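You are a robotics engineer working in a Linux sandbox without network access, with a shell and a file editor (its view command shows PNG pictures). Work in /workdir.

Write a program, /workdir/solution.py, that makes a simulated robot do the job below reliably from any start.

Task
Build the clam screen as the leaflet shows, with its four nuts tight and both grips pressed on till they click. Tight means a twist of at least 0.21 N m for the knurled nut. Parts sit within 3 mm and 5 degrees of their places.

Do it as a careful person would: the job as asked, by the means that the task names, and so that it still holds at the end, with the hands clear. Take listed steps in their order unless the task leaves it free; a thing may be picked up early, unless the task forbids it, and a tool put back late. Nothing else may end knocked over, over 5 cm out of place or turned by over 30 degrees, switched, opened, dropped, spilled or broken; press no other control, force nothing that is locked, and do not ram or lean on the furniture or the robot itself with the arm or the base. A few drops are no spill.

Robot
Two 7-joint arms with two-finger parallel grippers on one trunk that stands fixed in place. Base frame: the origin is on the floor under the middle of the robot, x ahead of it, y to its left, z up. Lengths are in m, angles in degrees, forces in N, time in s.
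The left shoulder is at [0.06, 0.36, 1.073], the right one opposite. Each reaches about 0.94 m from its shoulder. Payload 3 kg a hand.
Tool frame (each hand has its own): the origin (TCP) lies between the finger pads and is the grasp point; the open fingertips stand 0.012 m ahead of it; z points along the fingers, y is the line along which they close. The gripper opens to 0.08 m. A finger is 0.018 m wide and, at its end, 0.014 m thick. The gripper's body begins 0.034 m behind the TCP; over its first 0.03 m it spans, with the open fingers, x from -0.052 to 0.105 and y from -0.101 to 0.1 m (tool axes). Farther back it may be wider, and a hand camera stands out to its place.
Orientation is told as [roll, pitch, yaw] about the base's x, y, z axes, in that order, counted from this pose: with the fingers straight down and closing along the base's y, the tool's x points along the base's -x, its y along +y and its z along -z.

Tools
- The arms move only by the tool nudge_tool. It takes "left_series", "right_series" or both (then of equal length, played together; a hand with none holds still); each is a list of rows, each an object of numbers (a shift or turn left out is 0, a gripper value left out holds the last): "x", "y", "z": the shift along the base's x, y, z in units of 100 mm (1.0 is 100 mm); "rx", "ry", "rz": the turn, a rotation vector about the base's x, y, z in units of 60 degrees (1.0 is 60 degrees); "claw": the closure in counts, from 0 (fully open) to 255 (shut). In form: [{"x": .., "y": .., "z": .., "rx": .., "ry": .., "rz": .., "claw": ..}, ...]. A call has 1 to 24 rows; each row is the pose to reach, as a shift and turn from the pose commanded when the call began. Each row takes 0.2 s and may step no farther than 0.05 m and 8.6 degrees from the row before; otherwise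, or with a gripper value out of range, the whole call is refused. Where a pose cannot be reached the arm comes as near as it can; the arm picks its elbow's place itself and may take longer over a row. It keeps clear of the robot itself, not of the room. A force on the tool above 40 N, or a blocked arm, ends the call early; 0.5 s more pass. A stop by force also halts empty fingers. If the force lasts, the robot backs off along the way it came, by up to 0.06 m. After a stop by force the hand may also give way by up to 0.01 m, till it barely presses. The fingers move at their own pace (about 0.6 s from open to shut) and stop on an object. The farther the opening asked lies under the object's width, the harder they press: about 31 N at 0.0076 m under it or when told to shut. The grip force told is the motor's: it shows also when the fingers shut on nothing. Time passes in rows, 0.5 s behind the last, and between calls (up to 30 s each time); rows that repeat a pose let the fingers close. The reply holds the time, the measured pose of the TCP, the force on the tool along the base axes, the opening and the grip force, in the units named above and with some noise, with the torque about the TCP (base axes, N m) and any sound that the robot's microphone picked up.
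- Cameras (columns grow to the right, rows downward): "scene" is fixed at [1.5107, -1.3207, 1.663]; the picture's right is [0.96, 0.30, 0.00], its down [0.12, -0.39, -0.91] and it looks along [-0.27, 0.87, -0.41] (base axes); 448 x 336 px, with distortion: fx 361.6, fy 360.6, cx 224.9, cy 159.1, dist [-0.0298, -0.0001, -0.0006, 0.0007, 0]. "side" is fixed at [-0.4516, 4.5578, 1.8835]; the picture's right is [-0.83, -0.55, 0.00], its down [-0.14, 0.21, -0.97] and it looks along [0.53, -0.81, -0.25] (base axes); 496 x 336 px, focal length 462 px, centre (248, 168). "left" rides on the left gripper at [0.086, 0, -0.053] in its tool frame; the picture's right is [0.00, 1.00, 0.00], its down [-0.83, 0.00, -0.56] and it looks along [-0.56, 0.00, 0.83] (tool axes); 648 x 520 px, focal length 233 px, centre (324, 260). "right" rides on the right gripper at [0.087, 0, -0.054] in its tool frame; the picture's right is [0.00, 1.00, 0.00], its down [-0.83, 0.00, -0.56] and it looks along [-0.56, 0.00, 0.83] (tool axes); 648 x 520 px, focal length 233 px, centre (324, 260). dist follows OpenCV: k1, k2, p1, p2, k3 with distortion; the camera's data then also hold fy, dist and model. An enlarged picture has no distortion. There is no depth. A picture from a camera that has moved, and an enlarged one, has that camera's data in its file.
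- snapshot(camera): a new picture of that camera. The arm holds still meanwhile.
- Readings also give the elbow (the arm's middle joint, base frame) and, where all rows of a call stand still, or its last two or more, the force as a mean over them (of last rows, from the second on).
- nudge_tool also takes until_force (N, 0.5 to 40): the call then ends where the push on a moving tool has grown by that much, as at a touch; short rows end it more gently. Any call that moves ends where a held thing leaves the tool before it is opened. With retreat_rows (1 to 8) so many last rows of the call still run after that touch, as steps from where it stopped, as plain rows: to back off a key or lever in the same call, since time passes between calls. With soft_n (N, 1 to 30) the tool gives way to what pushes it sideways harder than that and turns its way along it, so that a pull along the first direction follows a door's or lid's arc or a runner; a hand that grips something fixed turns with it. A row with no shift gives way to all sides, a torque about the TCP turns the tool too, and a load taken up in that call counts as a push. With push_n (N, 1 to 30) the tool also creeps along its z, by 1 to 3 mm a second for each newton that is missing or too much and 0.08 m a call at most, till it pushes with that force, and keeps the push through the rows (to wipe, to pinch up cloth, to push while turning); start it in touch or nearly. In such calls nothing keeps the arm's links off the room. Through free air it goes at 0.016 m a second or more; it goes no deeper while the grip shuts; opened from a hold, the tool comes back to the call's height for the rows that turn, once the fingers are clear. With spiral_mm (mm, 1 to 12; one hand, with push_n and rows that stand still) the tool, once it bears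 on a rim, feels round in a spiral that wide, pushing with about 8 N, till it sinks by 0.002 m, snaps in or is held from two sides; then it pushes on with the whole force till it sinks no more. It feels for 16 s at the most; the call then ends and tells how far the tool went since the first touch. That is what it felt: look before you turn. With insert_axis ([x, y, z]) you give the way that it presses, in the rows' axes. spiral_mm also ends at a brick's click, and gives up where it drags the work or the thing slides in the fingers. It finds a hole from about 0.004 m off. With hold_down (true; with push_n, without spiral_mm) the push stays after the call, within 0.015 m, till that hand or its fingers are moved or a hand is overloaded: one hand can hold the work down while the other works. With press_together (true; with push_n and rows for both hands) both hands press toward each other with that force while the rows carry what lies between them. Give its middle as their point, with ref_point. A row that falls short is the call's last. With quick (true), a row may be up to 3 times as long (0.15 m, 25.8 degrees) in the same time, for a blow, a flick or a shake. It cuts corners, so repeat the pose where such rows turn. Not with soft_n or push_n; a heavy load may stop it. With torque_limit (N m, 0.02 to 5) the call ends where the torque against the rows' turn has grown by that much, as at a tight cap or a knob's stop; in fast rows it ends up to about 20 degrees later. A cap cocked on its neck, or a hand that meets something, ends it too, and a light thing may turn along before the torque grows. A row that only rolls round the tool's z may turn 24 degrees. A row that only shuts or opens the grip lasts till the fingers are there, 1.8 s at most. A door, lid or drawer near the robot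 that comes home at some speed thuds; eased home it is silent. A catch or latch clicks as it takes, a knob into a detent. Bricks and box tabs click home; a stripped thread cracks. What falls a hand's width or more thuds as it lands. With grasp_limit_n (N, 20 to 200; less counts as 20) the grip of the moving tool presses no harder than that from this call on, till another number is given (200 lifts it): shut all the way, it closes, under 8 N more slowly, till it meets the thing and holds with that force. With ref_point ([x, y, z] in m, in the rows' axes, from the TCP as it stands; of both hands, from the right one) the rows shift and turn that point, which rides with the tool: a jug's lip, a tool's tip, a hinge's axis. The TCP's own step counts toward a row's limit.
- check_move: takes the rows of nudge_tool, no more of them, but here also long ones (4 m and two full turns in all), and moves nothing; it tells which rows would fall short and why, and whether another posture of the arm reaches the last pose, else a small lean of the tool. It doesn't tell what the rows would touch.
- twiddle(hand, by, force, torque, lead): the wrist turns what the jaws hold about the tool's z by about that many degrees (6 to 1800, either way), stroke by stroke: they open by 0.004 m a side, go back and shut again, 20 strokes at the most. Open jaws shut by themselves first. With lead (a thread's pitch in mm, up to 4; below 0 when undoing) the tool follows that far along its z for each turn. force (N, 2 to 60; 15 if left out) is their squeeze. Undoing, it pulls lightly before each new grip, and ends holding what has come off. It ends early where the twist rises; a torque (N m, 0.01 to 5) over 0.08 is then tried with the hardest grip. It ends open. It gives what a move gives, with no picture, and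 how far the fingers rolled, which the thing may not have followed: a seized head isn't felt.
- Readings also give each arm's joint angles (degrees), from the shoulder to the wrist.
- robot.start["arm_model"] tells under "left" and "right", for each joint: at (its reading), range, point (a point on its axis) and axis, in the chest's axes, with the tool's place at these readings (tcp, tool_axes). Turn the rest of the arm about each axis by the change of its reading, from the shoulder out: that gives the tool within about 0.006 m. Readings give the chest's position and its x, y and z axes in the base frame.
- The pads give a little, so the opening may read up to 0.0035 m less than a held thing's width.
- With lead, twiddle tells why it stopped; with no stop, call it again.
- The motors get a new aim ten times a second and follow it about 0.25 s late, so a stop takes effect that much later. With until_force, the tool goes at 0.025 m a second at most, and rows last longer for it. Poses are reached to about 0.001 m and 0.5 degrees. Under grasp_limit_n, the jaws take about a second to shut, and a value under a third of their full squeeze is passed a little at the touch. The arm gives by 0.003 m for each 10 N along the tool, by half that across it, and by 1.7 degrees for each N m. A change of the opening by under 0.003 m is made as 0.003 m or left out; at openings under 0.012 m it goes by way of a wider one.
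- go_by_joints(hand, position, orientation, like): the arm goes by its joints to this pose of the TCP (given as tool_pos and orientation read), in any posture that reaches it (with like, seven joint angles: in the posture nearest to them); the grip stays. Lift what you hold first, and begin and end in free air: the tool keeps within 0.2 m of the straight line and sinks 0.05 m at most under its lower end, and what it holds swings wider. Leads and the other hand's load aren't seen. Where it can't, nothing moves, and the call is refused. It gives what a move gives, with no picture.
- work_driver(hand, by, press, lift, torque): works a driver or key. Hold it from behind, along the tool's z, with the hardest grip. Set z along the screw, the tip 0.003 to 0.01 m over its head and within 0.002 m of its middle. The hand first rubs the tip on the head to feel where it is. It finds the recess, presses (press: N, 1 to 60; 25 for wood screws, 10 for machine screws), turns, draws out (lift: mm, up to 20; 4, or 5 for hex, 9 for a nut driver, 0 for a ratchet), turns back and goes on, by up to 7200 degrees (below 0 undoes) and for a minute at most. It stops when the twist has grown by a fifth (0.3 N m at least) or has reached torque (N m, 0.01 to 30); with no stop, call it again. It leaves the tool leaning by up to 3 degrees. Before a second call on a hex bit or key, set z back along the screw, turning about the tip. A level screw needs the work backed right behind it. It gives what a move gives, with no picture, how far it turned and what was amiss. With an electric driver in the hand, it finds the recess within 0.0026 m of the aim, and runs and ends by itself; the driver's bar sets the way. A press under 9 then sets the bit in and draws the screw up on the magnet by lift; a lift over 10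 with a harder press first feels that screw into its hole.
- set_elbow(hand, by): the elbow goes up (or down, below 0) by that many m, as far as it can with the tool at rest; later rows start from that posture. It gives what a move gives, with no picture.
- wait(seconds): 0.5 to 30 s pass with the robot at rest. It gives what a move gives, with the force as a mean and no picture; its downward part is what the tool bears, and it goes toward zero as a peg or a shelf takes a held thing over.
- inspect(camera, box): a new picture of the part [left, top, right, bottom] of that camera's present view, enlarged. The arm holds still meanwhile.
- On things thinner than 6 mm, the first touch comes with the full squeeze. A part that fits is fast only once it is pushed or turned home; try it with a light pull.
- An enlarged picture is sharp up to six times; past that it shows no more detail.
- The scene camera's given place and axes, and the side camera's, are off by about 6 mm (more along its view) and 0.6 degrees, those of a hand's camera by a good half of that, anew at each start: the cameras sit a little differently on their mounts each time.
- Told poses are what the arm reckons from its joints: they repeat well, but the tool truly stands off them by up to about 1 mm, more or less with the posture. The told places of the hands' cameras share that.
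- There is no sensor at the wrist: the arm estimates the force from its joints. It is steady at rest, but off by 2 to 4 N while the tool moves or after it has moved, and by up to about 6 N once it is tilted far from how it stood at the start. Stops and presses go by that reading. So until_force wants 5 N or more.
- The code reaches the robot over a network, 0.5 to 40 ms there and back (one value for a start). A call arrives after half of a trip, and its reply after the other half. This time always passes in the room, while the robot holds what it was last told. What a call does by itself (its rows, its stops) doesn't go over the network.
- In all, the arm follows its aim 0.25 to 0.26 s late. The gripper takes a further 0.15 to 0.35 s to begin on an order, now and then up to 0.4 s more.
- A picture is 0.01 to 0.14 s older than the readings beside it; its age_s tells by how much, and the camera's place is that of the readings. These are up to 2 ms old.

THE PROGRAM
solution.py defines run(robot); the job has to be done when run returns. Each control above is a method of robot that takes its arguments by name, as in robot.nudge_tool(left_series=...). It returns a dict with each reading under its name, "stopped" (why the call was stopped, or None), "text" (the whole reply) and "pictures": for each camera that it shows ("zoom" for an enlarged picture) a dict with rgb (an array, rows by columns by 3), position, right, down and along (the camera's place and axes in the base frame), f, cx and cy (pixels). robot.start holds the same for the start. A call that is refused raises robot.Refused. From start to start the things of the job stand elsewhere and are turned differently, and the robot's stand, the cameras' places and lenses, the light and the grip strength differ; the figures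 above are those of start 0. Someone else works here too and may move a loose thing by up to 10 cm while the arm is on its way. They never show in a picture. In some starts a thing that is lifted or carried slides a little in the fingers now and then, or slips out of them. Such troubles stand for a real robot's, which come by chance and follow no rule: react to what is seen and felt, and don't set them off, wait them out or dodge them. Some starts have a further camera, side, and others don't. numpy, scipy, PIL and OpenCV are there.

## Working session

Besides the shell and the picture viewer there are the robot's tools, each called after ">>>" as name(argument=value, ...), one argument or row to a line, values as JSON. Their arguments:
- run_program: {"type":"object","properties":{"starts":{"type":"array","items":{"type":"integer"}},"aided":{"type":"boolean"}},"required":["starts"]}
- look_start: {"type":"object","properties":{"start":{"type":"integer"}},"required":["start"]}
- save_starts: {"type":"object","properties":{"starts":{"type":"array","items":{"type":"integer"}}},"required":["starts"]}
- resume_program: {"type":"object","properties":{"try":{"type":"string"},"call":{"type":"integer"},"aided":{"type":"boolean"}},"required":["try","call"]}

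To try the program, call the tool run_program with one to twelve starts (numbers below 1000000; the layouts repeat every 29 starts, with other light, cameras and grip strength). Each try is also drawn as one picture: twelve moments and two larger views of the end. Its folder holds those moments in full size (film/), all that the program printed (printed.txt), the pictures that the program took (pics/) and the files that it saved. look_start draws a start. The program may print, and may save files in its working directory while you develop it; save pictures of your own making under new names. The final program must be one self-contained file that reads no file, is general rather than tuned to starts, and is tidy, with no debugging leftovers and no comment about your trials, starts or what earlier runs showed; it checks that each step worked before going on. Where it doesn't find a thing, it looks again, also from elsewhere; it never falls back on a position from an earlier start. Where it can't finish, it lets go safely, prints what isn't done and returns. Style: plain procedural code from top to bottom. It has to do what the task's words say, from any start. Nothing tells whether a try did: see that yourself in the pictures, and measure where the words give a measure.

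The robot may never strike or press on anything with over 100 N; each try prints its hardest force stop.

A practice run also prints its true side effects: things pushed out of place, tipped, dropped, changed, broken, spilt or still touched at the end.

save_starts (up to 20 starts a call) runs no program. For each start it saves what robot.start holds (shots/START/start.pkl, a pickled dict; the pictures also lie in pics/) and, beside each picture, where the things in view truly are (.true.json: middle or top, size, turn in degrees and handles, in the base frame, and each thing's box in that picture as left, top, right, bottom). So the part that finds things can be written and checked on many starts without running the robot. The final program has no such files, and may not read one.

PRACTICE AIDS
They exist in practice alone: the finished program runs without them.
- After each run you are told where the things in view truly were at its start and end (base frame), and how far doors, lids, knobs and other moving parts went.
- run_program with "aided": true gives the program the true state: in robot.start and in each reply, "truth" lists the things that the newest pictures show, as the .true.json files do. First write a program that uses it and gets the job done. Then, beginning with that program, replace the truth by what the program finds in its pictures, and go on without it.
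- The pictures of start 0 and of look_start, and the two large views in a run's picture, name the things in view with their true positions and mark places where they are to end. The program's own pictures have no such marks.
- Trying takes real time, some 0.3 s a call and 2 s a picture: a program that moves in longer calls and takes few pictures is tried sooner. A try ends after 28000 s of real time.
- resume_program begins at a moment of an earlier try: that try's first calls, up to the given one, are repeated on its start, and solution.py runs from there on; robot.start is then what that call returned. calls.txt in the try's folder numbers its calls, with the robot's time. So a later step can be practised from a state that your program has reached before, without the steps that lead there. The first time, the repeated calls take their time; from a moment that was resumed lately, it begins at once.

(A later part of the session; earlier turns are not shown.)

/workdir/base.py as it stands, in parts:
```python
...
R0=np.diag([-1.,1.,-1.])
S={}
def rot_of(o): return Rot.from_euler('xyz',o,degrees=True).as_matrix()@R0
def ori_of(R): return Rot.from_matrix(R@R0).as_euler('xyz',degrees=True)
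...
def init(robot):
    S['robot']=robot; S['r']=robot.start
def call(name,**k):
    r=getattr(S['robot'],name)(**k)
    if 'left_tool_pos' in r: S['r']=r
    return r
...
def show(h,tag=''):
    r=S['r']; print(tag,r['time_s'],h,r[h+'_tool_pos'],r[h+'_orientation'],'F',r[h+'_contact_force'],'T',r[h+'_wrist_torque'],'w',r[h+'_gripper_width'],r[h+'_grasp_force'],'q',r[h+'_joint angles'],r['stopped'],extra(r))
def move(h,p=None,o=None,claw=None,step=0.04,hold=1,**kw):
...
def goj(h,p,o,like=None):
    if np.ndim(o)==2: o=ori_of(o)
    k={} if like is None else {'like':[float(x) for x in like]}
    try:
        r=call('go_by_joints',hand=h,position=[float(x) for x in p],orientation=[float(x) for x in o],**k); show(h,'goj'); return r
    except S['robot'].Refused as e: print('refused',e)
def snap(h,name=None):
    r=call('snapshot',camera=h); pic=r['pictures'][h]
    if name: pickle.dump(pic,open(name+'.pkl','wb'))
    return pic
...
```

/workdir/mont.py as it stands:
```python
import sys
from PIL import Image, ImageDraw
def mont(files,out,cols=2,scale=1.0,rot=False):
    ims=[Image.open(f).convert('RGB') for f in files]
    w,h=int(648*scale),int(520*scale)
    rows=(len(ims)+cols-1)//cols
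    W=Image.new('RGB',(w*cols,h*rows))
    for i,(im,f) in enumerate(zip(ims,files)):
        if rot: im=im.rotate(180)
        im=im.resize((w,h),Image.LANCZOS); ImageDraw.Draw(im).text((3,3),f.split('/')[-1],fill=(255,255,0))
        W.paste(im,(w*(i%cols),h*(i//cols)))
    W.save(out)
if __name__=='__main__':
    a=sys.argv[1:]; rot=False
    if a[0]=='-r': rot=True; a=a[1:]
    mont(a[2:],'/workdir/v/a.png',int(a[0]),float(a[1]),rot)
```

View /workdir/v/a.png

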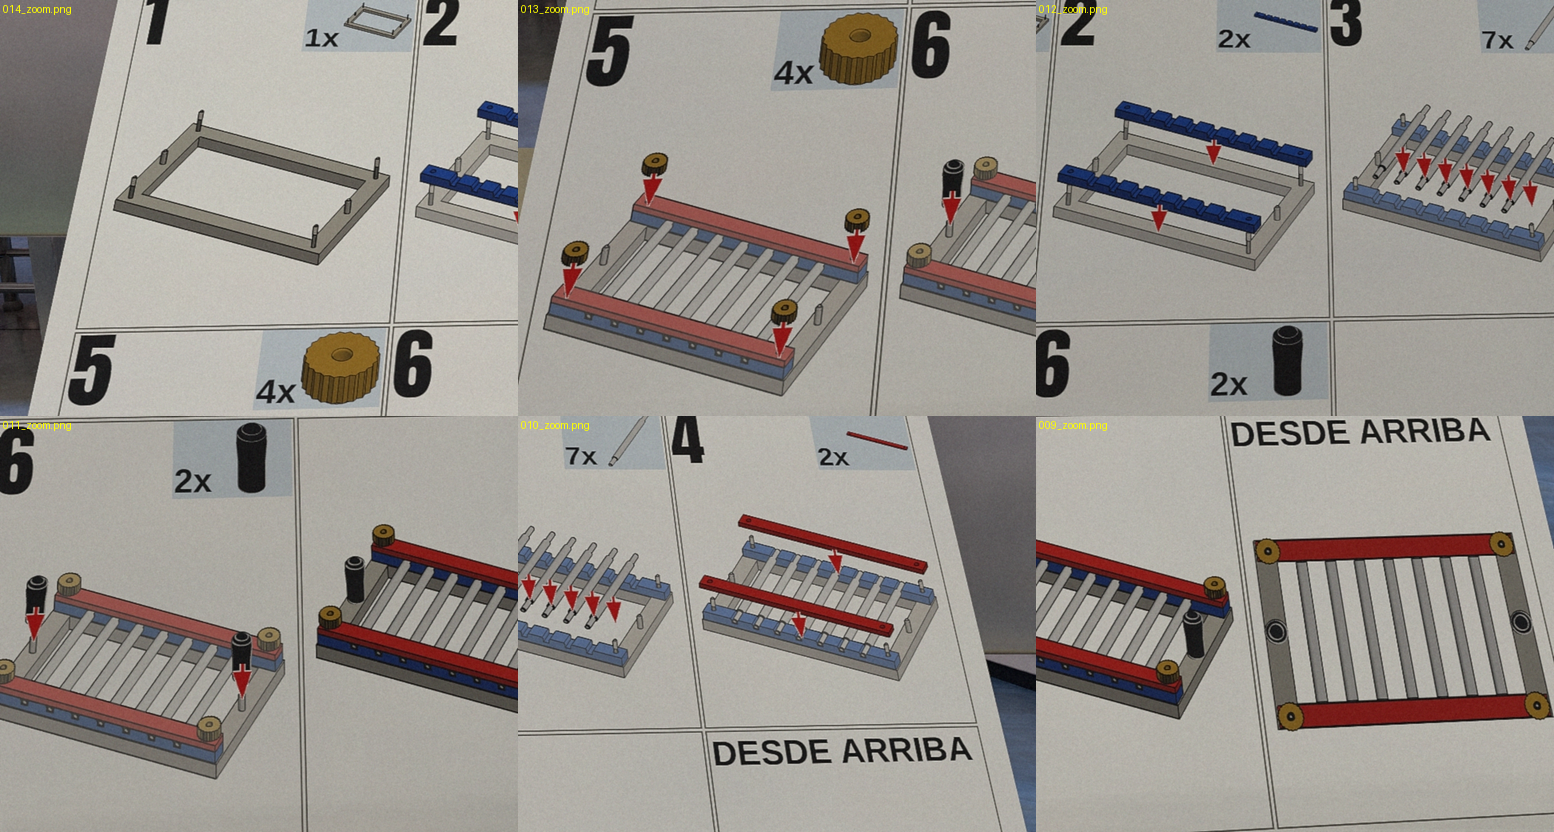

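```bash
cd /workdir/runs/004_start2/pics; python3 /workdir/mont.py 3 0.9 018_right.png 020_right.png 021_zoom.png 024_right.png 025_zoom.png 026_zoom.png; cp /workdir/v/a.png /workdir/v/b.png; python3 /workdir/mont.py 3 0.9 031_zoom.png 032_zoom.png 033_zoom.png 035_left.png 036_zoom.png 037_zoom.png
```

```text
(no output)
```

View /workdir/v/b.png

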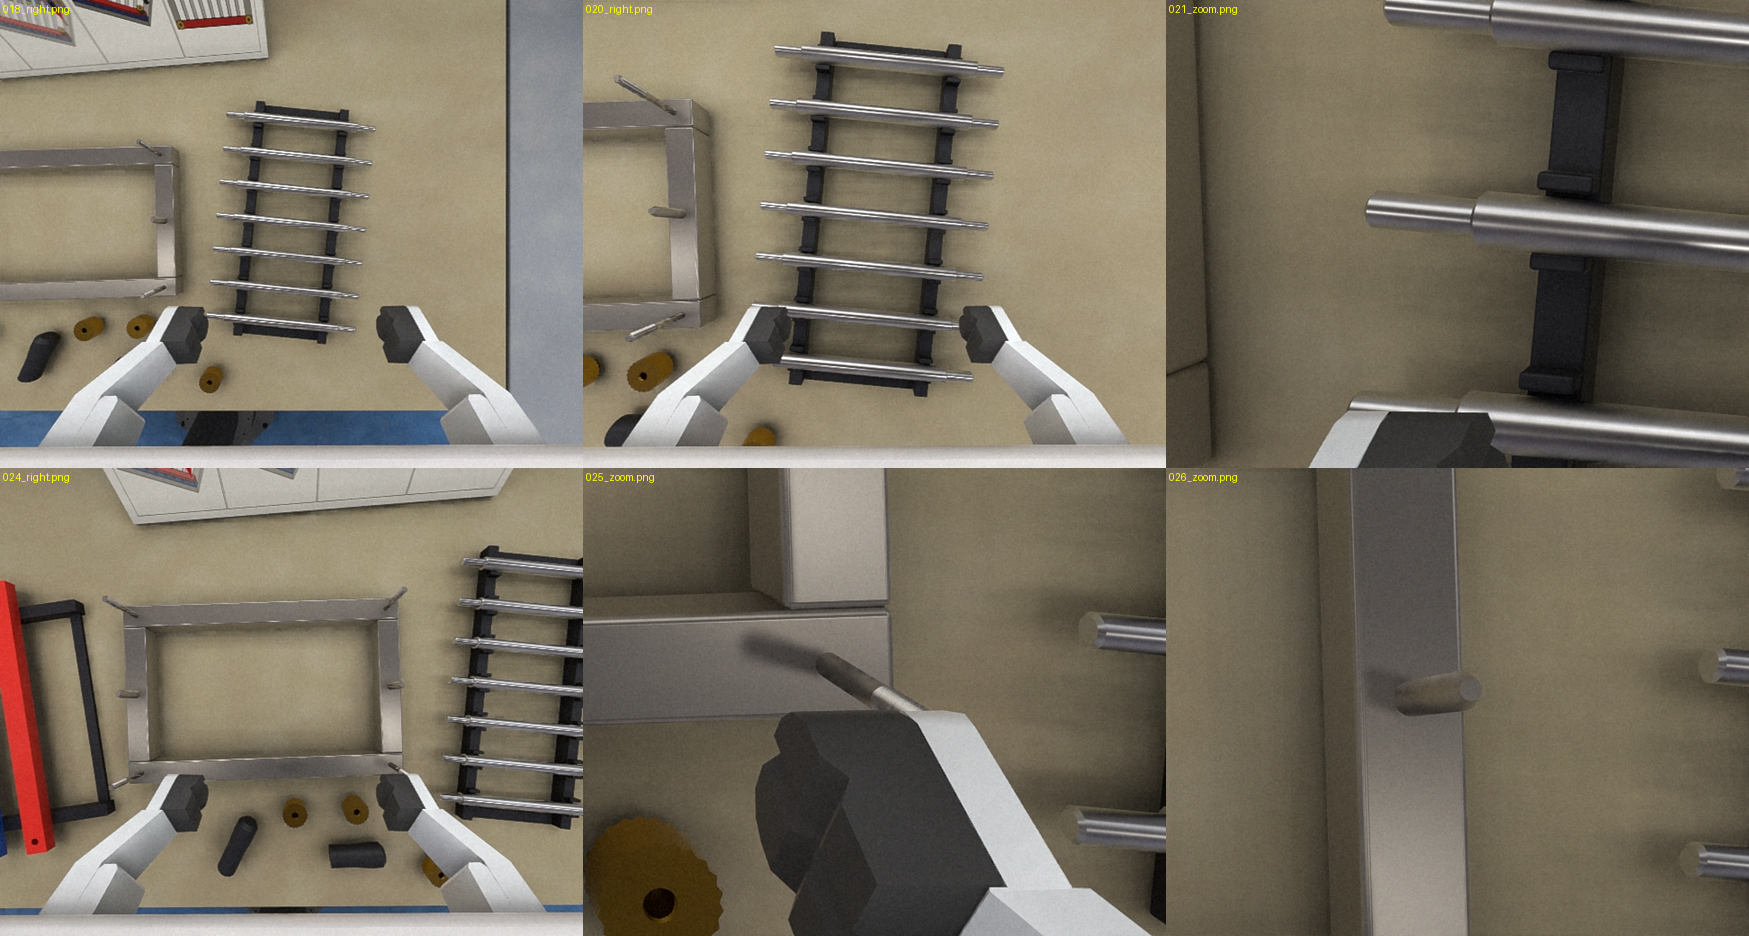

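View /workdir/v/a.png

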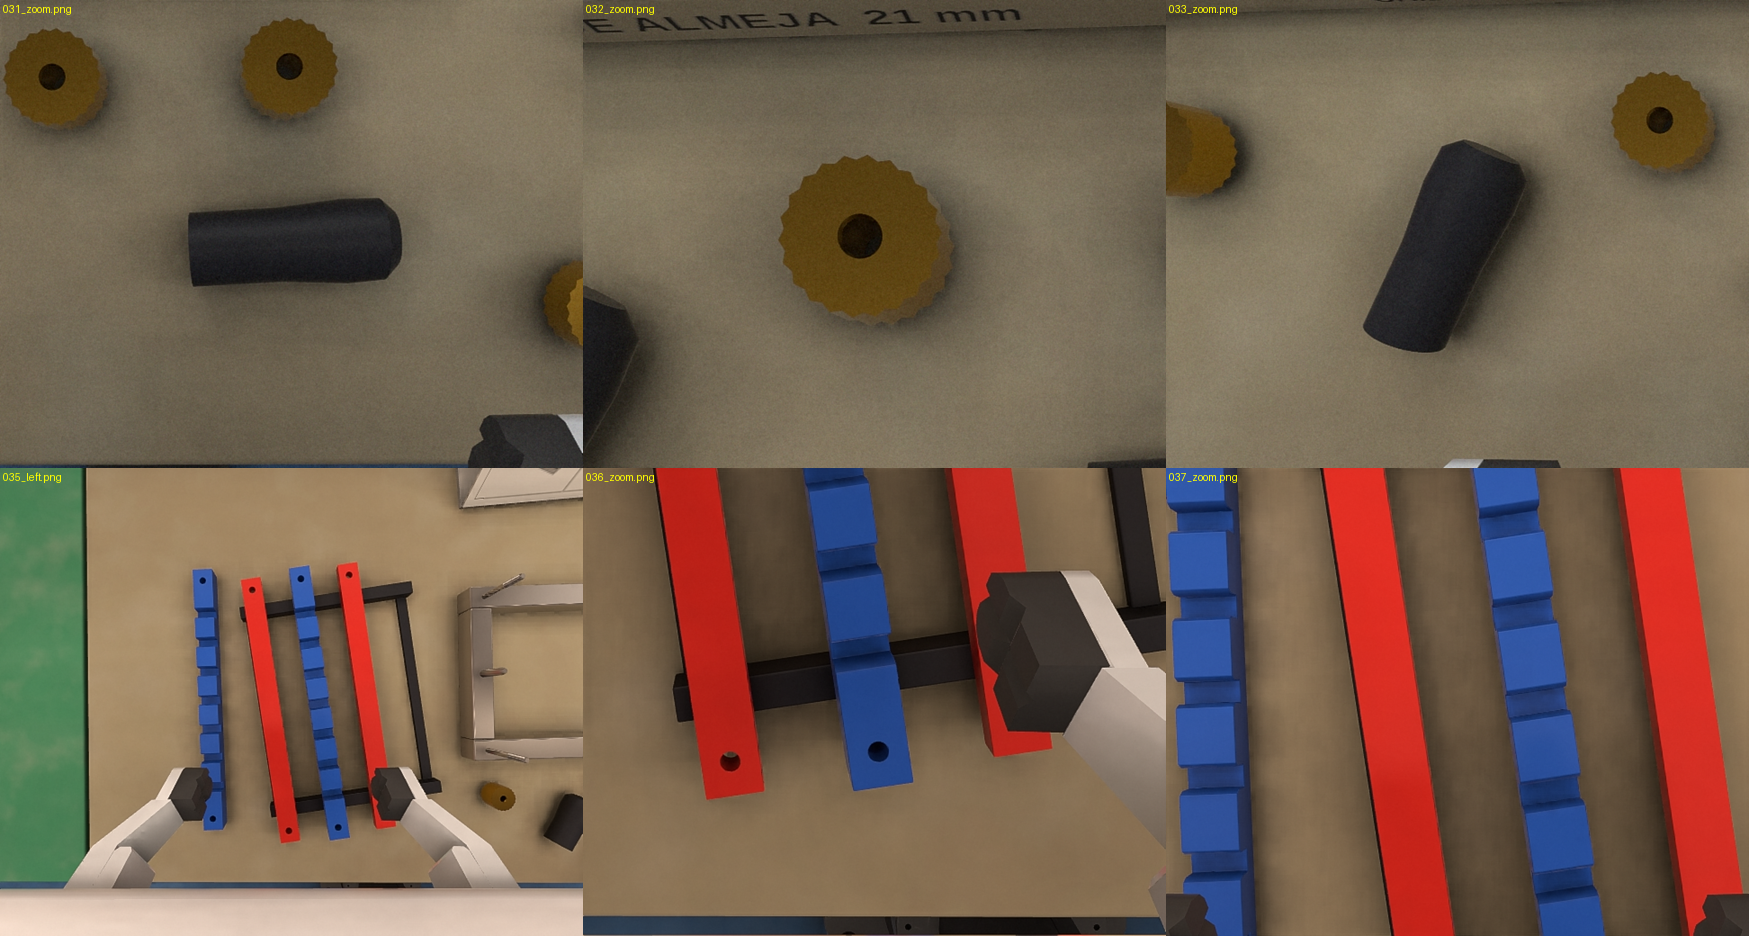

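```bash
cd /workdir; python3 - <<'E'
from base import *
for s in range(0,32,2):
    d=pickle.load(open(f'shots/{s}/start.pkl','rb'))
    o=[]
    for h in('left','right'):
        R=rot_of(d[h+'_orientation']);p=np.array(d[h+'_tool_pos']);c=d['pictures'][h]
        o+=[np.round(R.T@(c['position']-p),4),np.round(R.T@c['along'],3),c['f'],c['cx'],c['cy'],c['rgb'].shape[:2],'dist' in c]
    print(s,*o)
E
cat > e1.py <<'E'
def run(robot):
    init(robot)
    move('left',[0.6,0.12,1.05],[0,0,0])
    goj('right',[0.6,-0.2,1.0],[0,-56,90])
    snap('right')
    move('left',[0.6,0.12,1.05],[0,0,90],claw=200)
    snap('right')
    move('left',[0.6,0.4,1.05],[0,0,0],claw=0)
    goj('right',[0.69,-0.03,0.85],[0,0,92])
    move('right',[0.69,-0.003,0.80],claw=130,hold=4)
    snap('right')
    move('right',[0.69,-0.003,0.735],step=0.02)
    move('right',claw=255,hold=5)
    snap('right')
    call('wait',seconds=1.0); show('right','wait')
    move('right',[0.69,-0.003,0.745],step=0.005)
    call('wait',seconds=1.0); show('right','wait')
    snap('right')
    move('right',[0.69,-0.003,0.775],step=0.01)
    call('wait',seconds=1.0); show('right','wait')
    snap('right');snap('scene')
    move('right',[0.69,-0.003,0.736],step=0.01)
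    move('right',[0.75,-0.003,0.736],step=0.01)
    snap('right')
    move('right',claw=130,hold=5)
    move('right',[0.75,-0.003,0.85])
    # rack: push the near cross piece
    move('right',[0.60,-0.283,0.85],[0,0,84],claw=255)
    move('right',[0.60,-0.283,0.737],step=0.02)
    move('right',[0.65,-0.283,0.737],step=0.005,until_force=10)
    snap('right')
    move('right',[0.60,-0.283,0.85])
    snap('right')
E
cat base.py e1.py > solution.py
```

```text
0 [ 0.0854  0.0001 -0.0544] [-0.561  0.001  0.828] 233.0 324.0 260.0 (520, 648) False [ 0.0868  0.0003 -0.0533] [-0.561  0.001  0.828] 233.0 324.0 260.0 (520, 648) False
2 [ 0.086   0.0008 -0.0551] [-0.562 -0.001  0.827] 233.0 324.0 260.0 (520, 648) False [ 0.0868  0.0002 -0.0533] [-0.563 -0.001  0.827] 233.0 324.0 260.0 (520, 648) False
4 [ 0.0872  0.0003 -0.0546] [-0.561  0.001  0.828] 233.0 324.0 260.0 (520, 648) False [ 0.0863 -0.0003 -0.0535] [-0.562  0.001  0.827] 233.0 324.0 260.0 (520, 648) False
6 [ 0.0876 -0.0001 -0.055 ] [-0.562  0.     0.827] 233.0 324.0 260.0 (520, 648) False [ 0.0864 -0.0005 -0.0534] [-0.562  0.     0.827] 233.0 324.0 260.0 (520, 648) False
8 [ 0.0863  0.0005 -0.0548] [-0.562  0.001  0.827] 233.0 324.0 260.0 (520, 648) False [ 0.0869 -0.0001 -0.0535] [-0.563  0.001  0.827] 233.0 324.0 260.0 (520, 648) False
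10 [ 0.0862 -0.0003 -0.0546] [-0.563  0.002  0.826] 233.0 324.0 260.0 (520, 648) False [ 0.0865  0.0004 -0.0535] [-0.562  0.001  0.827] 233.0 324.0 260.0 (520, 648) False
12 [ 0.0869  0.0002 -0.0546] [-0.562  0.001  0.827] 233.0 324.0 260.0 (520, 648) False [ 0.0869 -0.0002 -0.0535] [-0.561 -0.001  0.828] 233.0 324.0 260.0 (520, 648) False
14 [ 0.0862 -0.0005 -0.0545] [-0.563  0.     0.826] 233.0 324.0 260.0 (520, 648) False [ 0.0865  0.0003 -0.0532] [-0.564  0.     0.826] 233.0 324.0 260.0 (520, 648) False
16 [ 0.0867  0.0006 -0.0548] [-0.561  0.001  0.828] 233.0 324.0 260.0 (520, 648) False [ 0.0868 -0.0003 -0.0536] [-0.561  0.001  0.828] 233.0 324.0 260.0 (520, 648) False
18 [ 0.0872 -0.0005 -0.0547] [-0.563  0.001  0.826] 233.0 324.0 260.0 (520, 648) False [ 0.0863  0.     -0.0532] [-0.562  0.     0.827] 233.0 324.0 260.0 (520, 648) False
20 [ 0.0861  0.0002 -0.0545] [-0.563 -0.     0.826] 233.0 324.0 260.0 (520, 648) False [ 0.0868  0.0001 -0.0534] [-0.564 -0.001  0.826] 233.0 324.0 260.0 (520, 648) False
22 [ 0.0872 -0.0003 -0.0547] [-0.563  0.002  0.826] 233.0 324.0 260.0 (520, 648) False [ 0.0862 -0.0004 -0.0536] [-0.563  0.002  0.827] 233.0 324.0 260.0 (520, 648) False
24 [ 0.0859  0.     -0.0549] [-0.563  0.001  0.827] 233.0 324.0 260.0 (520, 648) False [ 0.0863  0.0001 -0.0536] [-0.563  0.001  0.827] 233.0 324.0 260.0 (520, 648) False
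26 [ 0.087   0.0005 -0.0548] [-0.563 -0.002  0.827] 233.0 324.0 260.0 (520, 648) False [ 0.0866 -0.0003 -0.0531] [-0.562 -0.001  0.827] 233.0 324.0 260.0 (520, 648) False
28 [ 0.0871  0.0004 -0.0549] [-0.563  0.     0.826] 233.0 324.0 260.0 (520, 648) False [ 0.0865 -0.0007 -0.0536] [-0.563  0.001  0.827] 233.0 324.0 260.0 (520, 648) False
30 [ 0.0868 -0.0005 -0.0548] [-0.562 -0.001  0.827] 233.0 324.0 260.0 (520, 648) False [ 0.0865  0.0002 -0.0533] [-0.563 -0.001  0.827] 233.0 324.0 260.0 (520, 648) False
```

>>> run_program(
  starts=[2],
)

```text
start 2: the program ran to its end; ended at 39 s after 31 calls; force stops 0; side effects: none; picture: runs/005_start2/film.png
truly, at the start (base frame, m): screen frame middle [0.776, 0.0, 0.749], turned 92.0 degrees; notched strip middle [0.743, 0.445, 0.728], turned 2.0 degrees; clamp strip middle [0.747, 0.266, 0.736], turned 9.0 degrees; notched strip middle [0.739, 0.32, 0.74], turned 9.0 degrees; clamp strip middle [0.731, 0.373, 0.736], turned 9.0 degrees; screen bar middle [0.651, -0.288, 0.738], turned -6.0 degrees; screen bar middle [0.693, -0.292, 0.738], turned -6.0 degrees; screen bar middle [0.736, -0.296, 0.738], turned -6.0 degrees; screen bar middle [0.779, -0.3, 0.738], turned -6.0 degrees; screen bar middle [0.822, -0.304, 0.738], turned -6.0 degrees; screen bar middle [0.865, -0.308, 0.738], turned -6.0 degrees; screen bar middle [0.909, -0.313, 0.738], turned 174.0 degrees; hand grip middle [0.604, 0.03, 0.732], turned 154.0 degrees; hand grip middle [0.591, -0.104, 0.732], turned 93.0 degrees; knurled nut middle [0.572, -0.195, 0.729], turned 60.0 degrees; knurled nut middle [0.639, -0.034, 0.729], turned 101.0 degrees
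truly, at the end (base frame, m): screen frame middle [0.776, 0.0, 0.749], turned 92.0 degrees; notched strip middle [0.743, 0.445, 0.728], turned 2.0 degrees; clamp strip middle [0.747, 0.266, 0.736], turned 9.0 degrees; notched strip middle [0.739, 0.32, 0.74], turned 9.0 degrees; clamp strip middle [0.731, 0.373, 0.736], turned 9.0 degrees; screen bar middle [0.668, -0.287, 0.738], turned -6.0 degrees; screen bar middle [0.709, -0.292, 0.738], turned -6.0 degrees; screen bar middle [0.752, -0.297, 0.738], turned -6.0 degrees; screen bar middle [0.795, -0.301, 0.738], turned -6.0 degrees; screen bar middle [0.837, -0.306, 0.738], turned -6.0 degrees; screen bar middle [0.88, -0.31, 0.738], turned -6.0 degrees; screen bar middle [0.924, -0.315, 0.738], turned 174.0 degrees; hand grip middle [0.604, 0.03, 0.732], turned 154.0 degrees; hand grip middle [0.591, -0.104, 0.732], turned 93.0 degrees; knurled nut middle [0.572, -0.195, 0.729], turned 60.0 degrees; knurled nut middle [0.639, -0.034, 0.729], turned 101.0 degrees
163.9, -99.0, -93.9, 74.9, -97.6, 84.1, -31.9] None right hand out of reach, approached as far as the arm can: row 3 (row 3: joint 1, 2 at its end (1 is at the shoulder); short by 0.005 m and 0.0 degrees)
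wait 23.3 right [0.6895, -0.0053, 0.7594] [0.2, 0.1, 91.4] F [0.1, 0.8, 1.2] T [0.02, -0.05, 0.11] w 0.0 32.3 q [163.9, -99.0, -93.9, 74.9, -97.6, 84.1, -31.9] None 
mv 24.4 right [0.6895, -0.0032, 0.775] [0.2, 0.1, 91.4] F [0.8, 0.8, -0.4] T [-0.04, -0.09, 0.05] w 0.0 33.1 q [163.9, -97.8, -93.2, 75.4, -96.7, 85.2, -31.6] None 
wait 25.9 right [0.6895, -0.0032, 0.775] [0.2, 0.1, 91.4] F [0.9, 0.8, -0.2] T [-0.04, -0.08, 0.04] w 0.0 32.7 q [163.9, -97.8, -93.2, 75.4, -96.7, 85.1, -31.6] None 
mv 26.9 right [0.6895, -0.0051, 0.7655] [0.2, 0.1, 91.4] F [-1.8, 1.3, 1.1] T [-0.17, -0.28, 0.11] w 0.0 32.2 q [163.8, -98.3, -93.8, 75.2, -97.0, 84.3, -31.8] None right hand out of reach, approached as far as the arm can: row 2 (row 2: joint 1, 2 at its end (1 is at the shoulder); short by 0.01 m and 0.0 degrees)
mv 27.6 right [0.6895, -0.0051, 0.7656] [0.2, 0.1, 91.4] F [-1.8, 1.4, 0.9] T [-0.17, -0.29, 0.11] w 0.0 32.5 q [163.8, -98.3, -93.8, 75.2, -97.0, 84.4, -31.8] None right hand out of reach, approached as far as the arm can: row 1 (row 1: joint 1, 2 at its end (1 is at the shoulder); short by 0.01 m and 0.0 degrees)
mv 29.7 right [0.6895, -0.0051, 0.7656] [0.2, 0.1, 91.4] F [-1.8, 1.3, 1.0] T [-0.16, -0.28, 0.11] w 0.0389 0.1 q [163.8, -98.3, -93.8, 75.2, -97.0, 84.4, -31.8] None 
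mv 30.4 right [0.6906, -0.0053, 0.7678] [0.2, 0.1, 91.4] F [-1.6, 1.6, -0.9] T [-0.07, -0.18, 0.08] w 0.0389 0.1 q [163.9, -98.2, -93.7, 75.0, -96.9, 84.5, -31.9] None right hand out of reach, approached as far as the arm can: row 1 (row 1: joint 1, 2 at its end (1 is at the shoulder); short by 0.032 m and 0.0 degrees)
mv 32.9 right [0.6003, -0.2833, 0.85] [-0.1, -0.2, 83.8] F [-1.2, 1.6, 1.3] T [-0.31, -0.19, 0.09] w 0.0 32.2 q [114.0, -75.8, -98.1, 121.8, -81.8, 75.6, -30.1] None 
mv 34.8 right [0.6004, -0.2829, 0.7368] [-0.1, -0.2, 83.8] F [0.2, 0.1, 2.5] T [-0.06, -0.07, 0.07] w 0.0 32.4 q [118.5, -82.1, -110.3, 117.7, -92.3, 68.1, -28.6] None 
mv 37.5 right [0.649, -0.2833, 0.7369] [-0.1, -0.2, 83.8] F [-3.6, 1.0, 1.1] T [-0.24, -0.18, 0.14] w 0.0 32.5 q [124.2, -83.7, -109.8, 107.8, -89.9, 69.0, -33.0] None 
mv 39.0 right [0.6002, -0.2835, 0.8505] [-0.1, -0.2, 83.8] F [0.0, 2.2, -1.0] T [-0.35, -0.02, 0.03] w 0.0 32.8 q [113.9, -75.8, -98.0, 121.8, -81.9, 75.7, -30.1] None
```

```bash
cd /workdir/runs/005_start2; cut -c1-330 printed.txt | head -9; cd pics; ls *right.png; python3 /workdir/mont.py 2 1.0 $(ls *right.png | sed -n 2,3p)
```

```text
mv 1.7 left [0.5997, 0.1201, 1.0501] [0.0, 0.0, 0.0] F [-0.2, 0.6, 0.6] T [-0.08, 0.04, -0.1] w 0.0801 0.1 q [13.3, 8.5, 11.1, 111.1, -1.9, 60.6, 25.3] None 
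goj 5.3 right [0.6001, -0.1995, 0.9999] [0.0, -55.9, 90.0] F [-0.9, 1.4, -0.7] T [-0.21, -0.03, 0.1] w 0.0801 0.0 q [105.9, -59.4, -95.5, 129.1, -5.2, 37.5, -83.2] None 
mv 8.4 left [0.5999, 0.12, 1.0501] [0.0, -0.1, 89.9] F [0.5, 0.9, 1.4] T [-0.18, 0.01, 0.04] w 0.0176 0.2 q [18.5, 8.4, 5.7, 111.0, -1.1, 60.6, 114.6] None 
mv 11.5 left [0.5996, 0.4002, 1.0493] [-0.2, 0.2, 0.0] F [-1.8, 1.5, 2.8] T [-0.25, -0.32, 0.06] w 0.0795 0.0 q [1.6, 0.3, -5.9, 121.4, 0.2, 58.5, -4.4] None 
goj 14.0 right [0.6899, -0.0296, 0.8502] [-0.1, 0.0, 92.0] F [0.3, -0.2, 0.9] T [0.03, -0.01, 0.04] w 0.0801 0.1 q [159.5, -81.2, -101.0, 81.9, -79.6, 80.4, -32.3] None 
mv 15.7 right [0.6903, -0.0033, 0.7998] [0.2, 0.1, 91.9] F [0.0, 0.2, 1.1] T [-0.05, 0.03, 0.06] w 0.0389 0.0 q [163.9, -91.7, -96.7, 76.2, -90.0, 83.2, -31.8] None 
mv 16.8 right [0.6897, -0.0044, 0.7676] [0.2, 0.1, 91.9] F [0.2, 1.2, 1.9] T [-0.02, -0.01, 0.18] w 0.0389 0.1 q [163.8, -98.5, -93.3, 75.2, -97.3, 84.8, -32.3] None right hand out of reach, approached as far as the arm can: row 3 (row 3: joint 1, 2 at its end (1 is at the shoulder); short by 0.017 m and 0.0 degrees)
mv 19.1 right [0.6897, -0.0044, 0.7677] [0.1, 0.1, 91.9] F [0.0, 1.1, 1.8] T [-0.01, -0.02, 0.18] w 0.0 33.0 q [163.8, -98.5, -93.4, 75.2, -97.3, 84.8, -32.3] None 
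wait 20.6 right [0.6897, -0.0044, 0.7677] [0.1, 0.1, 91.9] F [0.0, 1.2, 2.0] T [-0.01, -0.03, 0.18] w 0.0 32.5 q [163.8, -98.5, -93.4, 75.2, -97.3, 84.8, -32.3] None 
000_right.png
004_right.png
006_right.png
011_right.png
015_right.png
020_right.png
023_right.png
027_right.png
034_right.png
037_right.png
```

View /workdir/v/a.png

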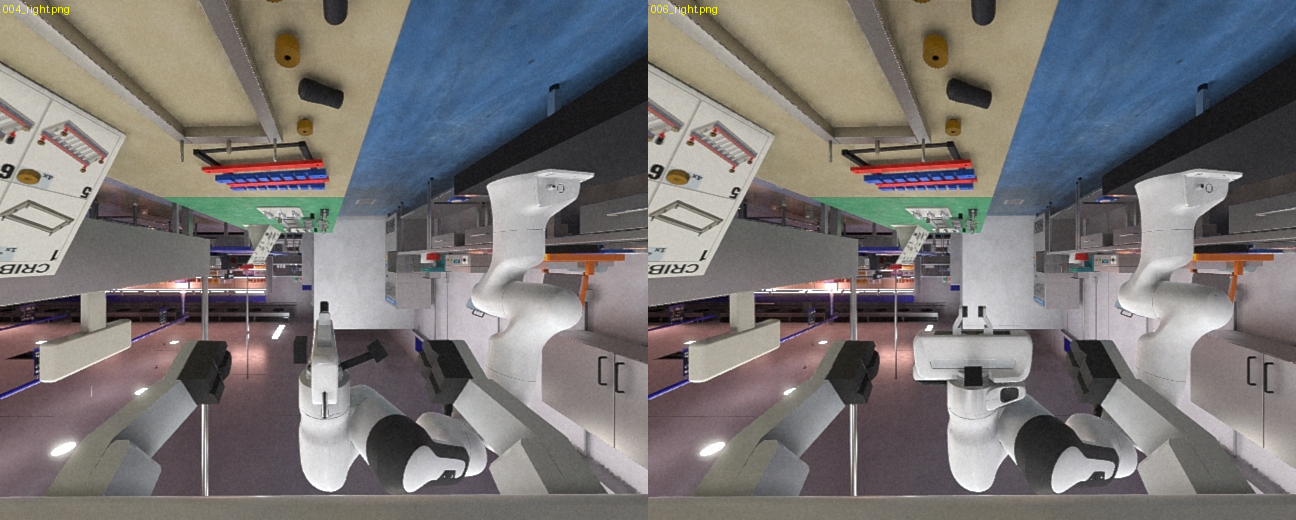

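```bash
cd /workdir; python3 - <<'E'
from PIL import Image
a=Image.open('runs/005_start2/pics/004_right.png').crop((270,285,410,425)).resize((700,700),Image.BICUBIC)
b=Image.open('runs/005_start2/pics/006_right.png').crop((255,285,395,425)).resize((700,700),Image.BICUBIC)
W=Image.new('RGB',(1400,700));W.paste(a,(0,0));W.paste(b,(700,0));W.save('v/a.png')
E
cat runs/005_start2/pics/004_right.json
```

```text
{"position": [0.5998, -0.2924, 0.9579], "right": [-1.0, 0.0002, -0.0007], "down": [-0.0007, -0.0008, 1.0], "along": [0.0002, 1.0, 0.0008], "f": 233.0, "cx": 324.0, "cy": 260.0, "age_s": 0.03}
```

View /workdir/v/a.png

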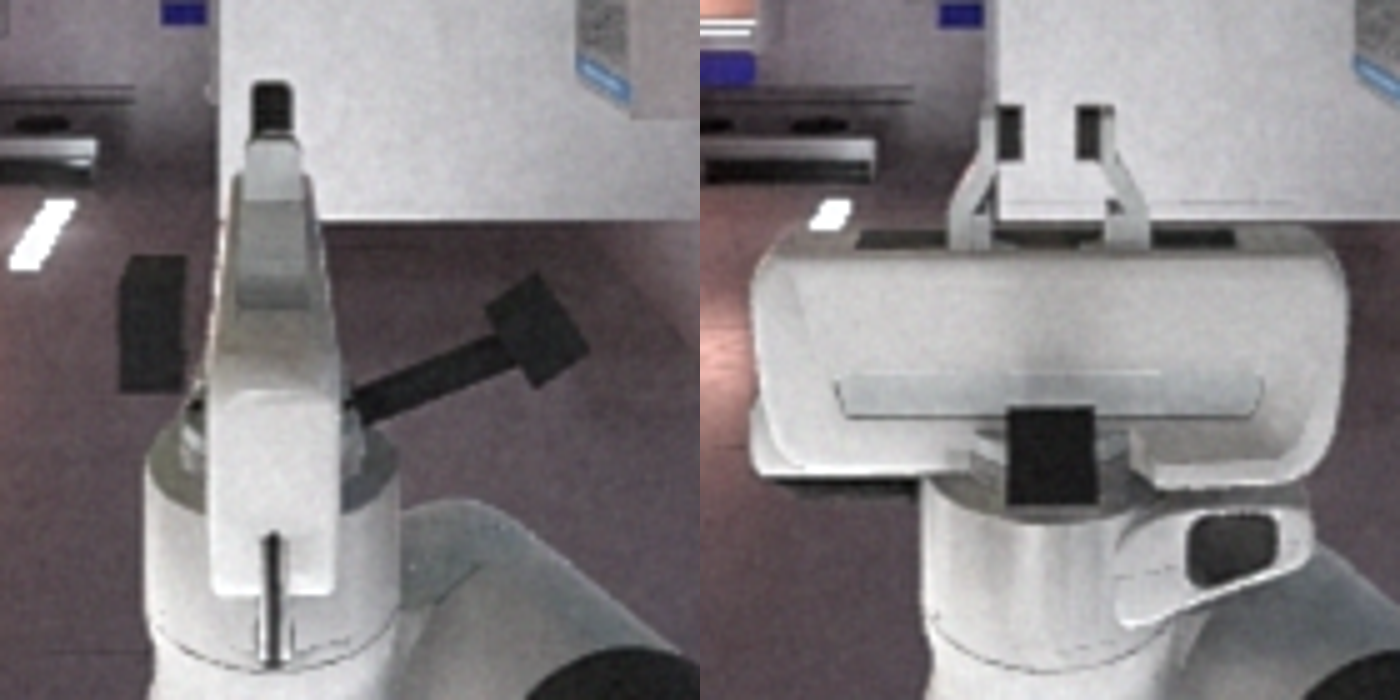

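```bash
cd /workdir; cat > kin.py <<'E'
def turn(v):
    return Rot.from_rotvec(v).as_matrix()
def forward(h,Q):
    m=S['robot'].start['arm_model'][h]
    Q=np.atleast_2d(Q); n=len(Q)
    R=np.tile(np.eye(3),(n,1,1)); t=np.tile(np.array(S['robot'].start['chest position']),(n,1))
    axes=[];points=[]
    for j in range(7):
        a=np.array(m['axis'][j]);a/=np.linalg.norm(a);p=np.array(m['point'][j])
        axes.append(R@a);points.append(R@p+t)
        R=R@turn(np.radians(Q[:,j]-m['at'][j])[:,None]*a)
        t=points[-1]-R@p
    tcp=R@np.array(m['tcp'])+t
    axes=np.stack(axes,2);points=np.stack(points,2)
    J=np.concatenate([np.cross(axes,tcp[:,:,None]-points,axis=1),axes],1)
    return tcp,R@np.array(m['tool_axes']).T,J,points
SIDE={'left':1,'right':-1}
def split(h,p,R):
    z=R[:,2]; ax=np.cross([0,0,-1.],z); s=np.linalg.norm(ax)
    lean=ax/max(s,1e-9)*math.atan2(s,-z[2])
    x=-(turn(-lean)@R)[:,0]
    az=math.degrees(math.atan2(p[1]-0.36*SIDE[h],p[0]-0.06))
    mid=az-45*SIDE[h]
    yaw=(math.degrees(math.atan2(x[1],x[0]))-mid+180)%360-180+mid
    return lean,yaw,az
def postures(h,P,Rs):
    P=np.atleast_2d(P);Rs=np.array(Rs).reshape(-1,3,3)
    lim=np.array(S['robot'].start['arm_model'][h]['range'])
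    Q=[]
    for p,R in zip(P,Rs):
        lean,yaw,az=split(h,p,R)
        Q.append([-az*SIDE[h],25,0,105,0,45,(yaw-az)*SIDE[h]])
    Q=np.array(Q,float);rest=Q.copy()
    for i in range(60):
        p,R,J,_=forward(h,Q)
        e=np.concatenate([P-p,0.2*Rot.from_matrix(Rs@R.transpose(0,2,1)).as_rotvec()],1)
        J=J*np.array([1,1,1,.2,.2,.2])[None,:,None]
        Jp=J.transpose(0,2,1)@np.linalg.inv(J@J.transpose(0,2,1)+4e-4*np.eye(6))
        push=np.clip(lim[:,0]+25-Q,0,None)-np.clip(Q-lim[:,1]+25,0,None)
        pull=np.radians(0.1*(rest-Q)*[0,0,1,0,.3,0,0]+0.3*push)*(i<45)
        d=np.degrees((Jp@(e[:,:,None]-J@pull[:,:,None]))[:,:,0]+pull)
        Q=np.clip(Q+d/np.maximum(1,np.abs(d).max(1,keepdims=True)/12),lim[:,0],lim[:,1])
        Q[:,3]=np.maximum(Q[:,3],30)
    slack=np.minimum(Q-lim[:,0]-[0,0,0,24,0,0,0],lim[:,1]-Q).min(1)
    return Q,np.where(np.linalg.norm(e,axis=1)<0.001,slack,-1000*np.linalg.norm(e,axis=1))
def goto(h,p,o):
    R=rot_of(o) if np.ndim(o)==1 else o
    Q,s=postures(h,p,R); print('ik',Q.round(0),s.round(1))
    return goj(h,p,R,Q[0])
E
python3 - <<'E'
exec(open('base.py').read());exec(open('kin.py').read())
class Rb: pass
r=Rb(); r.start=pickle.load(open('shots/2/start.pkl','rb')); init(r)
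import time
for h in('left','right'):
    p,R,J,_=forward(h,r.start[h+'_joint angles']);print(p,ori_of(R[0]),r.start[h+'_tool_pos'])
p,R,J,_=forward('right',[163.9,-91.7,-96.7,76.2,-90.0,83.2,-31.8]);print(p,ori_of(R[0]))
p,R,J,_=forward('left',[-36.4, 33.0, 31.2, 117.0, -90.8, 8.4, -106.2]);print(p,ori_of(R[0]))
for h,p,o in [('right',[0.69,0,0.735],[0,0,92]),('right',[0.72,-0.3,0.83],[0,34,180]),('left',[0.72,0,0.75],[0,0,-90]),('left',[0.72,0,0.75],[0,0,90]),('right',[0.85,-0.36,0.738],[0,0,90]),('right',[0.9,-0.36,0.738],[20,0,90]),('right',[0.9,-0.36,0.738],[-20,0,90]),('left',[0.63,0.14,0.8],[0,50,90]),('left',[0.63,0.14,0.8],[0,-62,-90]),('right',[0.92,-0.23,0.732],[0,40,180])]:
    t=time.time();Q,s=postures(h,p,rot_of(o));print(h,p,o,Q.round(0),s.round(1),round(time.time()-t,3))
t=time.time();postures('left',np.tile([0.7,0.1,0.8],(500,1)),np.tile(R0,(500,1,1)));print(time.time()-t)
E
cat > e1.py <<'E'
def run(robot):
    init(robot)
    move('left',[0.6,0.4,1.05],[0,0,0],claw=0)
    goto('right',[0.69,-0.03,0.85],[0,0,92])
    r=call('check_move',right_series=[dict(z=-1.0),dict(x=1.0,z=-1.0),dict(x=2.0,z=-1.0)]);print(r)
    r=call('check_move',right_series=[dict(z=-1.0),dict(x=-1.0,z=-1.0)]);print({k:v for k,v in r.items() if k!='truth'})
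    move('right',[0.69,-0.003,0.80],claw=130,hold=4)
    for d in (0.0003,0.0003,-0.0003,-0.0003,0.001,-0.001):
        call('nudge_tool',right_series=[dict(x=d*10,rz=d*10)]*2); show('right',str(d))
    call('wait',seconds=1.0); show('right','wait')
    move('right',[0.69,-0.003,0.735],step=0.02)
    move('right',claw=255,hold=5)
    snap('right')
    call('wait',seconds=1.0); show('right','wait')
    move('right',[0.69,-0.003,0.745],step=0.005)
    call('wait',seconds=1.0); show('right','wait')
    snap('right')
    move('right',[0.69,-0.003,0.775],step=0.01)
    call('wait',seconds=1.0); show('right','wait')
    snap('right');snap('scene')
    move('right',[0.69,-0.003,0.736],step=0.01)
    move('right',[0.75,-0.003,0.736],step=0.01)
    snap('right')
    move('right',claw=130,hold=5)
    move('right',[0.72,-0.003,0.85])
E
cat base.py kin.py e1.py > solution.py
```

```text
[[0.63897167 0.2660624  1.05539075]] [ 0.00281648 -0.01977424  0.10481227] [0.6391, 0.2653, 1.0557]
[[ 0.52771922 -0.22032264  1.04219979]] [-0.06325813  0.1252903   0.03485835] [0.5279, -0.221, 1.0429]
[[ 0.69026665 -0.00287893  0.80034643]] [1.07696096e-01 6.79367836e-02 9.19950193e+01]
[[0.69982612 0.34948714 0.88033909]] [-8.65157465e-02  3.41643212e+01  1.79984650e+02]
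right [0.69, 0, 0.735] [0, 0, 92] [[ 30.  59.   0.  77.  -0.  43. -62.]] [39.8] 0.018
right [0.72, -0.3, 0.83] [0, 34, 180] [[  13.   37.   -8.  122.    1.  -12. -173.]] [21.2] 0.018
left [0.72, 0, 0.75] [0, 0, -90] [[ 29.  63.   0.  68.  -0.  49. -61.]] [36.3] 0.018
left [0.72, 0, 0.75] [0, 0, 90] [[ 40.  64. -16.  67.  19.  51. 110.]] [8.9] 0.018
right [0.85, -0.36, 0.738] [0, 0, 90] [[  0.  78.   0.  41.  -0.  61. -90.]] [11.3] 0.018
right [0.9, -0.36, 0.738] [20, 0, 90] [[  0.  99.   0.  30.  -0. 104. -90.]] [-361.9] 0.02
right [0.9, -0.36, 0.738] [-20, 0, 90] [[  0.  78.   0.  48.  -0.  34. -90.]] [17.8] 0.017
left [0.63, 0.14, 0.8] [0, 50, 90] [[ -4.  39.  17. 113.  67.  43.  43.]] [60.3] 0.022
left [0.63, 0.14, 0.8] [0, -62, -90] [[  -8.   42.   18.  111.   73.   53. -145.]] [56.7] 0.017
right [0.92, -0.23, 0.732] [0, 40, 180] [[  11.   85.   -7.   44.   -9.   12. -159.]] [13.7] 0.017
0.1997075080871582
```

>>> run_program(
  starts=[2],
  aided=true,
)

```text
start 2: the program ran to its end; ended at 31 s after 28 calls; force stops 1, the hardest at 40 N; side effects: none; picture: runs/006_start2/film.png
truly, at the start (base frame, m): screen frame middle [0.776, 0.0, 0.749], turned 92.0 degrees; notched strip middle [0.743, 0.445, 0.728], turned 2.0 degrees; clamp strip middle [0.747, 0.266, 0.736], turned 9.0 degrees; notched strip middle [0.739, 0.32, 0.74], turned 9.0 degrees; clamp strip middle [0.731, 0.373, 0.736], turned 9.0 degrees; screen bar middle [0.651, -0.288, 0.738], turned -6.0 degrees; screen bar middle [0.693, -0.292, 0.738], turned -6.0 degrees; screen bar middle [0.736, -0.296, 0.738], turned -6.0 degrees; screen bar middle [0.779, -0.3, 0.738], turned -6.0 degrees; screen bar middle [0.822, -0.304, 0.738], turned -6.0 degrees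; screen bar middle [0.865, -0.308, 0.738], turned -6.0 degrees; screen bar middle [0.909, -0.313, 0.738], turned 174.0 degrees; hand grip middle [0.604, 0.03, 0.732], turned 154.0 degrees; hand grip middle [0.591, -0.104, 0.732], turned 93.0 degrees; knurled nut middle [0.572, -0.195, 0.729], turned 60.0 degrees; knurled nut middle [0.639, -0.034, 0.729], turned 101.0 degrees
truly, at the end (base frame, m): screen frame middle [0.809, 0.001, 0.749], turned 92.0 degrees; notched strip middle [0.743, 0.445, 0.728], turned 2.0 degrees; clamp strip middle [0.747, 0.266, 0.736], turned 9.0 degrees; notched strip middle [0.739, 0.32, 0.74], turned 9.0 degrees; clamp strip middle [0.731, 0.373, 0.736], turned 9.0 degrees; screen bar middle [0.651, -0.288, 0.738], turned -6.0 degrees; screen bar middle [0.693, -0.292, 0.738], turned -6.0 degrees; screen bar middle [0.736, -0.296, 0.738], turned -6.0 degrees; screen bar middle [0.779, -0.3, 0.738], turned -6.0 degrees; screen bar middle [0.822, -0.304, 0.738], turned -6.0 degrees; screen bar middle [0.865, -0.308, 0.738], turned -6.0 degrees; screen bar middle [0.909, -0.313, 0.738], turned 174.0 degrees; hand grip middle [0.604, 0.03, 0.732], turned 154.0 degrees; hand grip middle [0.591, -0.104, 0.732], turned 93.0 degrees; knurled nut middle [0.572, -0.195, 0.729], turned 60.0 degrees; knurled nut middle [0.639, -0.034, 0.729], turned 101.0 degrees
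.7, 1.8, 0.5] T [-0.35, -0.01, 0.12] w 0.0392 0.1 q [29.0, 51.1, 0.6, 81.6, -0.4, 47.2, -62.4] None 
wait 12.8 right [0.6899, -0.0032, 0.8] [0.0, -0.2, 92.2] F [0.7, 1.8, 0.5] T [-0.34, -0.01, 0.12] w 0.0392 0.0 q [29.0, 51.1, 0.6, 81.6, -0.4, 47.2, -62.5] None 
mv 14.3 right [0.6898, -0.0027, 0.7347] [0.0, -0.2, 92.2] F [-0.4, -0.5, 1.1] T [0.08, -0.12, 0.11] w 0.0392 0.0 q [28.8, 58.9, 0.9, 78.0, -0.9, 43.1, -62.2] None 
mv 16.5 right [0.69, -0.0027, 0.7348] [0.0, -0.2, 91.9] F [-0.5, -0.4, 1.3] T [0.16, -0.36, -0.02] w 0.0238 42.4 q [28.8, 58.9, 0.9, 77.9, -0.8, 43.1, -62.0] None 
wait 18.0 right [0.69, -0.0027, 0.7348] [0.0, -0.2, 91.9] F [-0.1, -0.3, 2.0] T [0.13, 0.08, 0.19] w 0.0238 42.2 q [28.8, 58.9, 0.9, 77.9, -0.8, 43.1, -62.0] None 
mv 19.3 right [0.6887, -0.0032, 0.7411] [1.4, -0.1, 92.0] F [-1.0, 0.8, -12.7] T [-0.19, 0.53, 0.05] w 0.0241 41.6 q [28.4, 58.4, 1.3, 77.5, -0.6, 45.2, -62.5] None 
wait 20.8 right [0.6892, -0.0036, 0.7417] [1.3, -0.2, 92.1] F [-1.0, 1.3, -12.0] T [-0.32, 0.49, 0.02] w 0.0241 42.2 q [28.4, 58.3, 1.3, 77.6, -0.6, 45.2, -62.6] None 
mv 22.3 right [0.6899, -0.0029, 0.7786] [0.5, 0.0, 91.7] F [-0.9, -0.8, -11.1] T [-0.09, 0.46, 0.1] w 0.0266 41.7 q [28.6, 53.8, 1.2, 80.1, -1.0, 46.5, -61.7] None 
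wait 23.8 right [0.69, -0.0029, 0.7787] [0.5, 0.0, 91.7] F [-0.6, -0.2, -10.3] T [-0.17, 0.55, 0.01] w 0.0266 42.0 q [28.6, 53.8, 1.2, 80.0, -1.0, 46.6, -61.7] None 
mv 25.6 right [0.6912, -0.0025, 0.7405] [-0.4, 0.0, 91.7] F [-2.1, 0.0, 0.8] T [-0.07, -0.21, -0.18] w 0.0238 42.1 q [29.7, 58.3, -0.2, 78.3, 0.0, 43.1, -62.0] None 
mv 27.1 right [0.724, -0.0014, 0.7394] [-0.1, 0.0, 91.9] F [-0.8, -0.3, -2.6] T [-0.3, 0.05, 0.3] w 0.0238 41.8 q [28.3, 64.7, 0.1, 65.8, -0.2, 49.4, -63.4] stopped in row 5 (right hand): the force on the tool passed its limit at 40 N (the readings are from after the stop); the commanded pose is now the measured one stops so far: 1, the hardest at 40 N | stopped in row 5 (right hand): the force on the tool passed its limit at 40 N (the readings are from after the stop); the commanded pose is now the measured one
mv 30.0 right [0.7233, -0.0018, 0.7394] [-0.2, 0.1, 91.9] F [0.7, 0.3, 1.2] T [-0.01, -0.07, 0.1] w 0.0389 0.0 q [28.4, 64.4, 0.1, 66.4, -0.3, 49.0, -63.3] None stops so far: 1, the hardest at 40 N
mv 31.3 right [0.7205, -0.0013, 0.8501] [0.0, -0.1, 91.9] F [0.1, 0.9, 1.6] T [-0.1, -0.11, 0.19] w 0.0389 0.1 q [27.9, 51.7, 0.8, 72.4, -0.6, 55.9, -63.1] None stops so far: 1, the hardest at 40 N
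```

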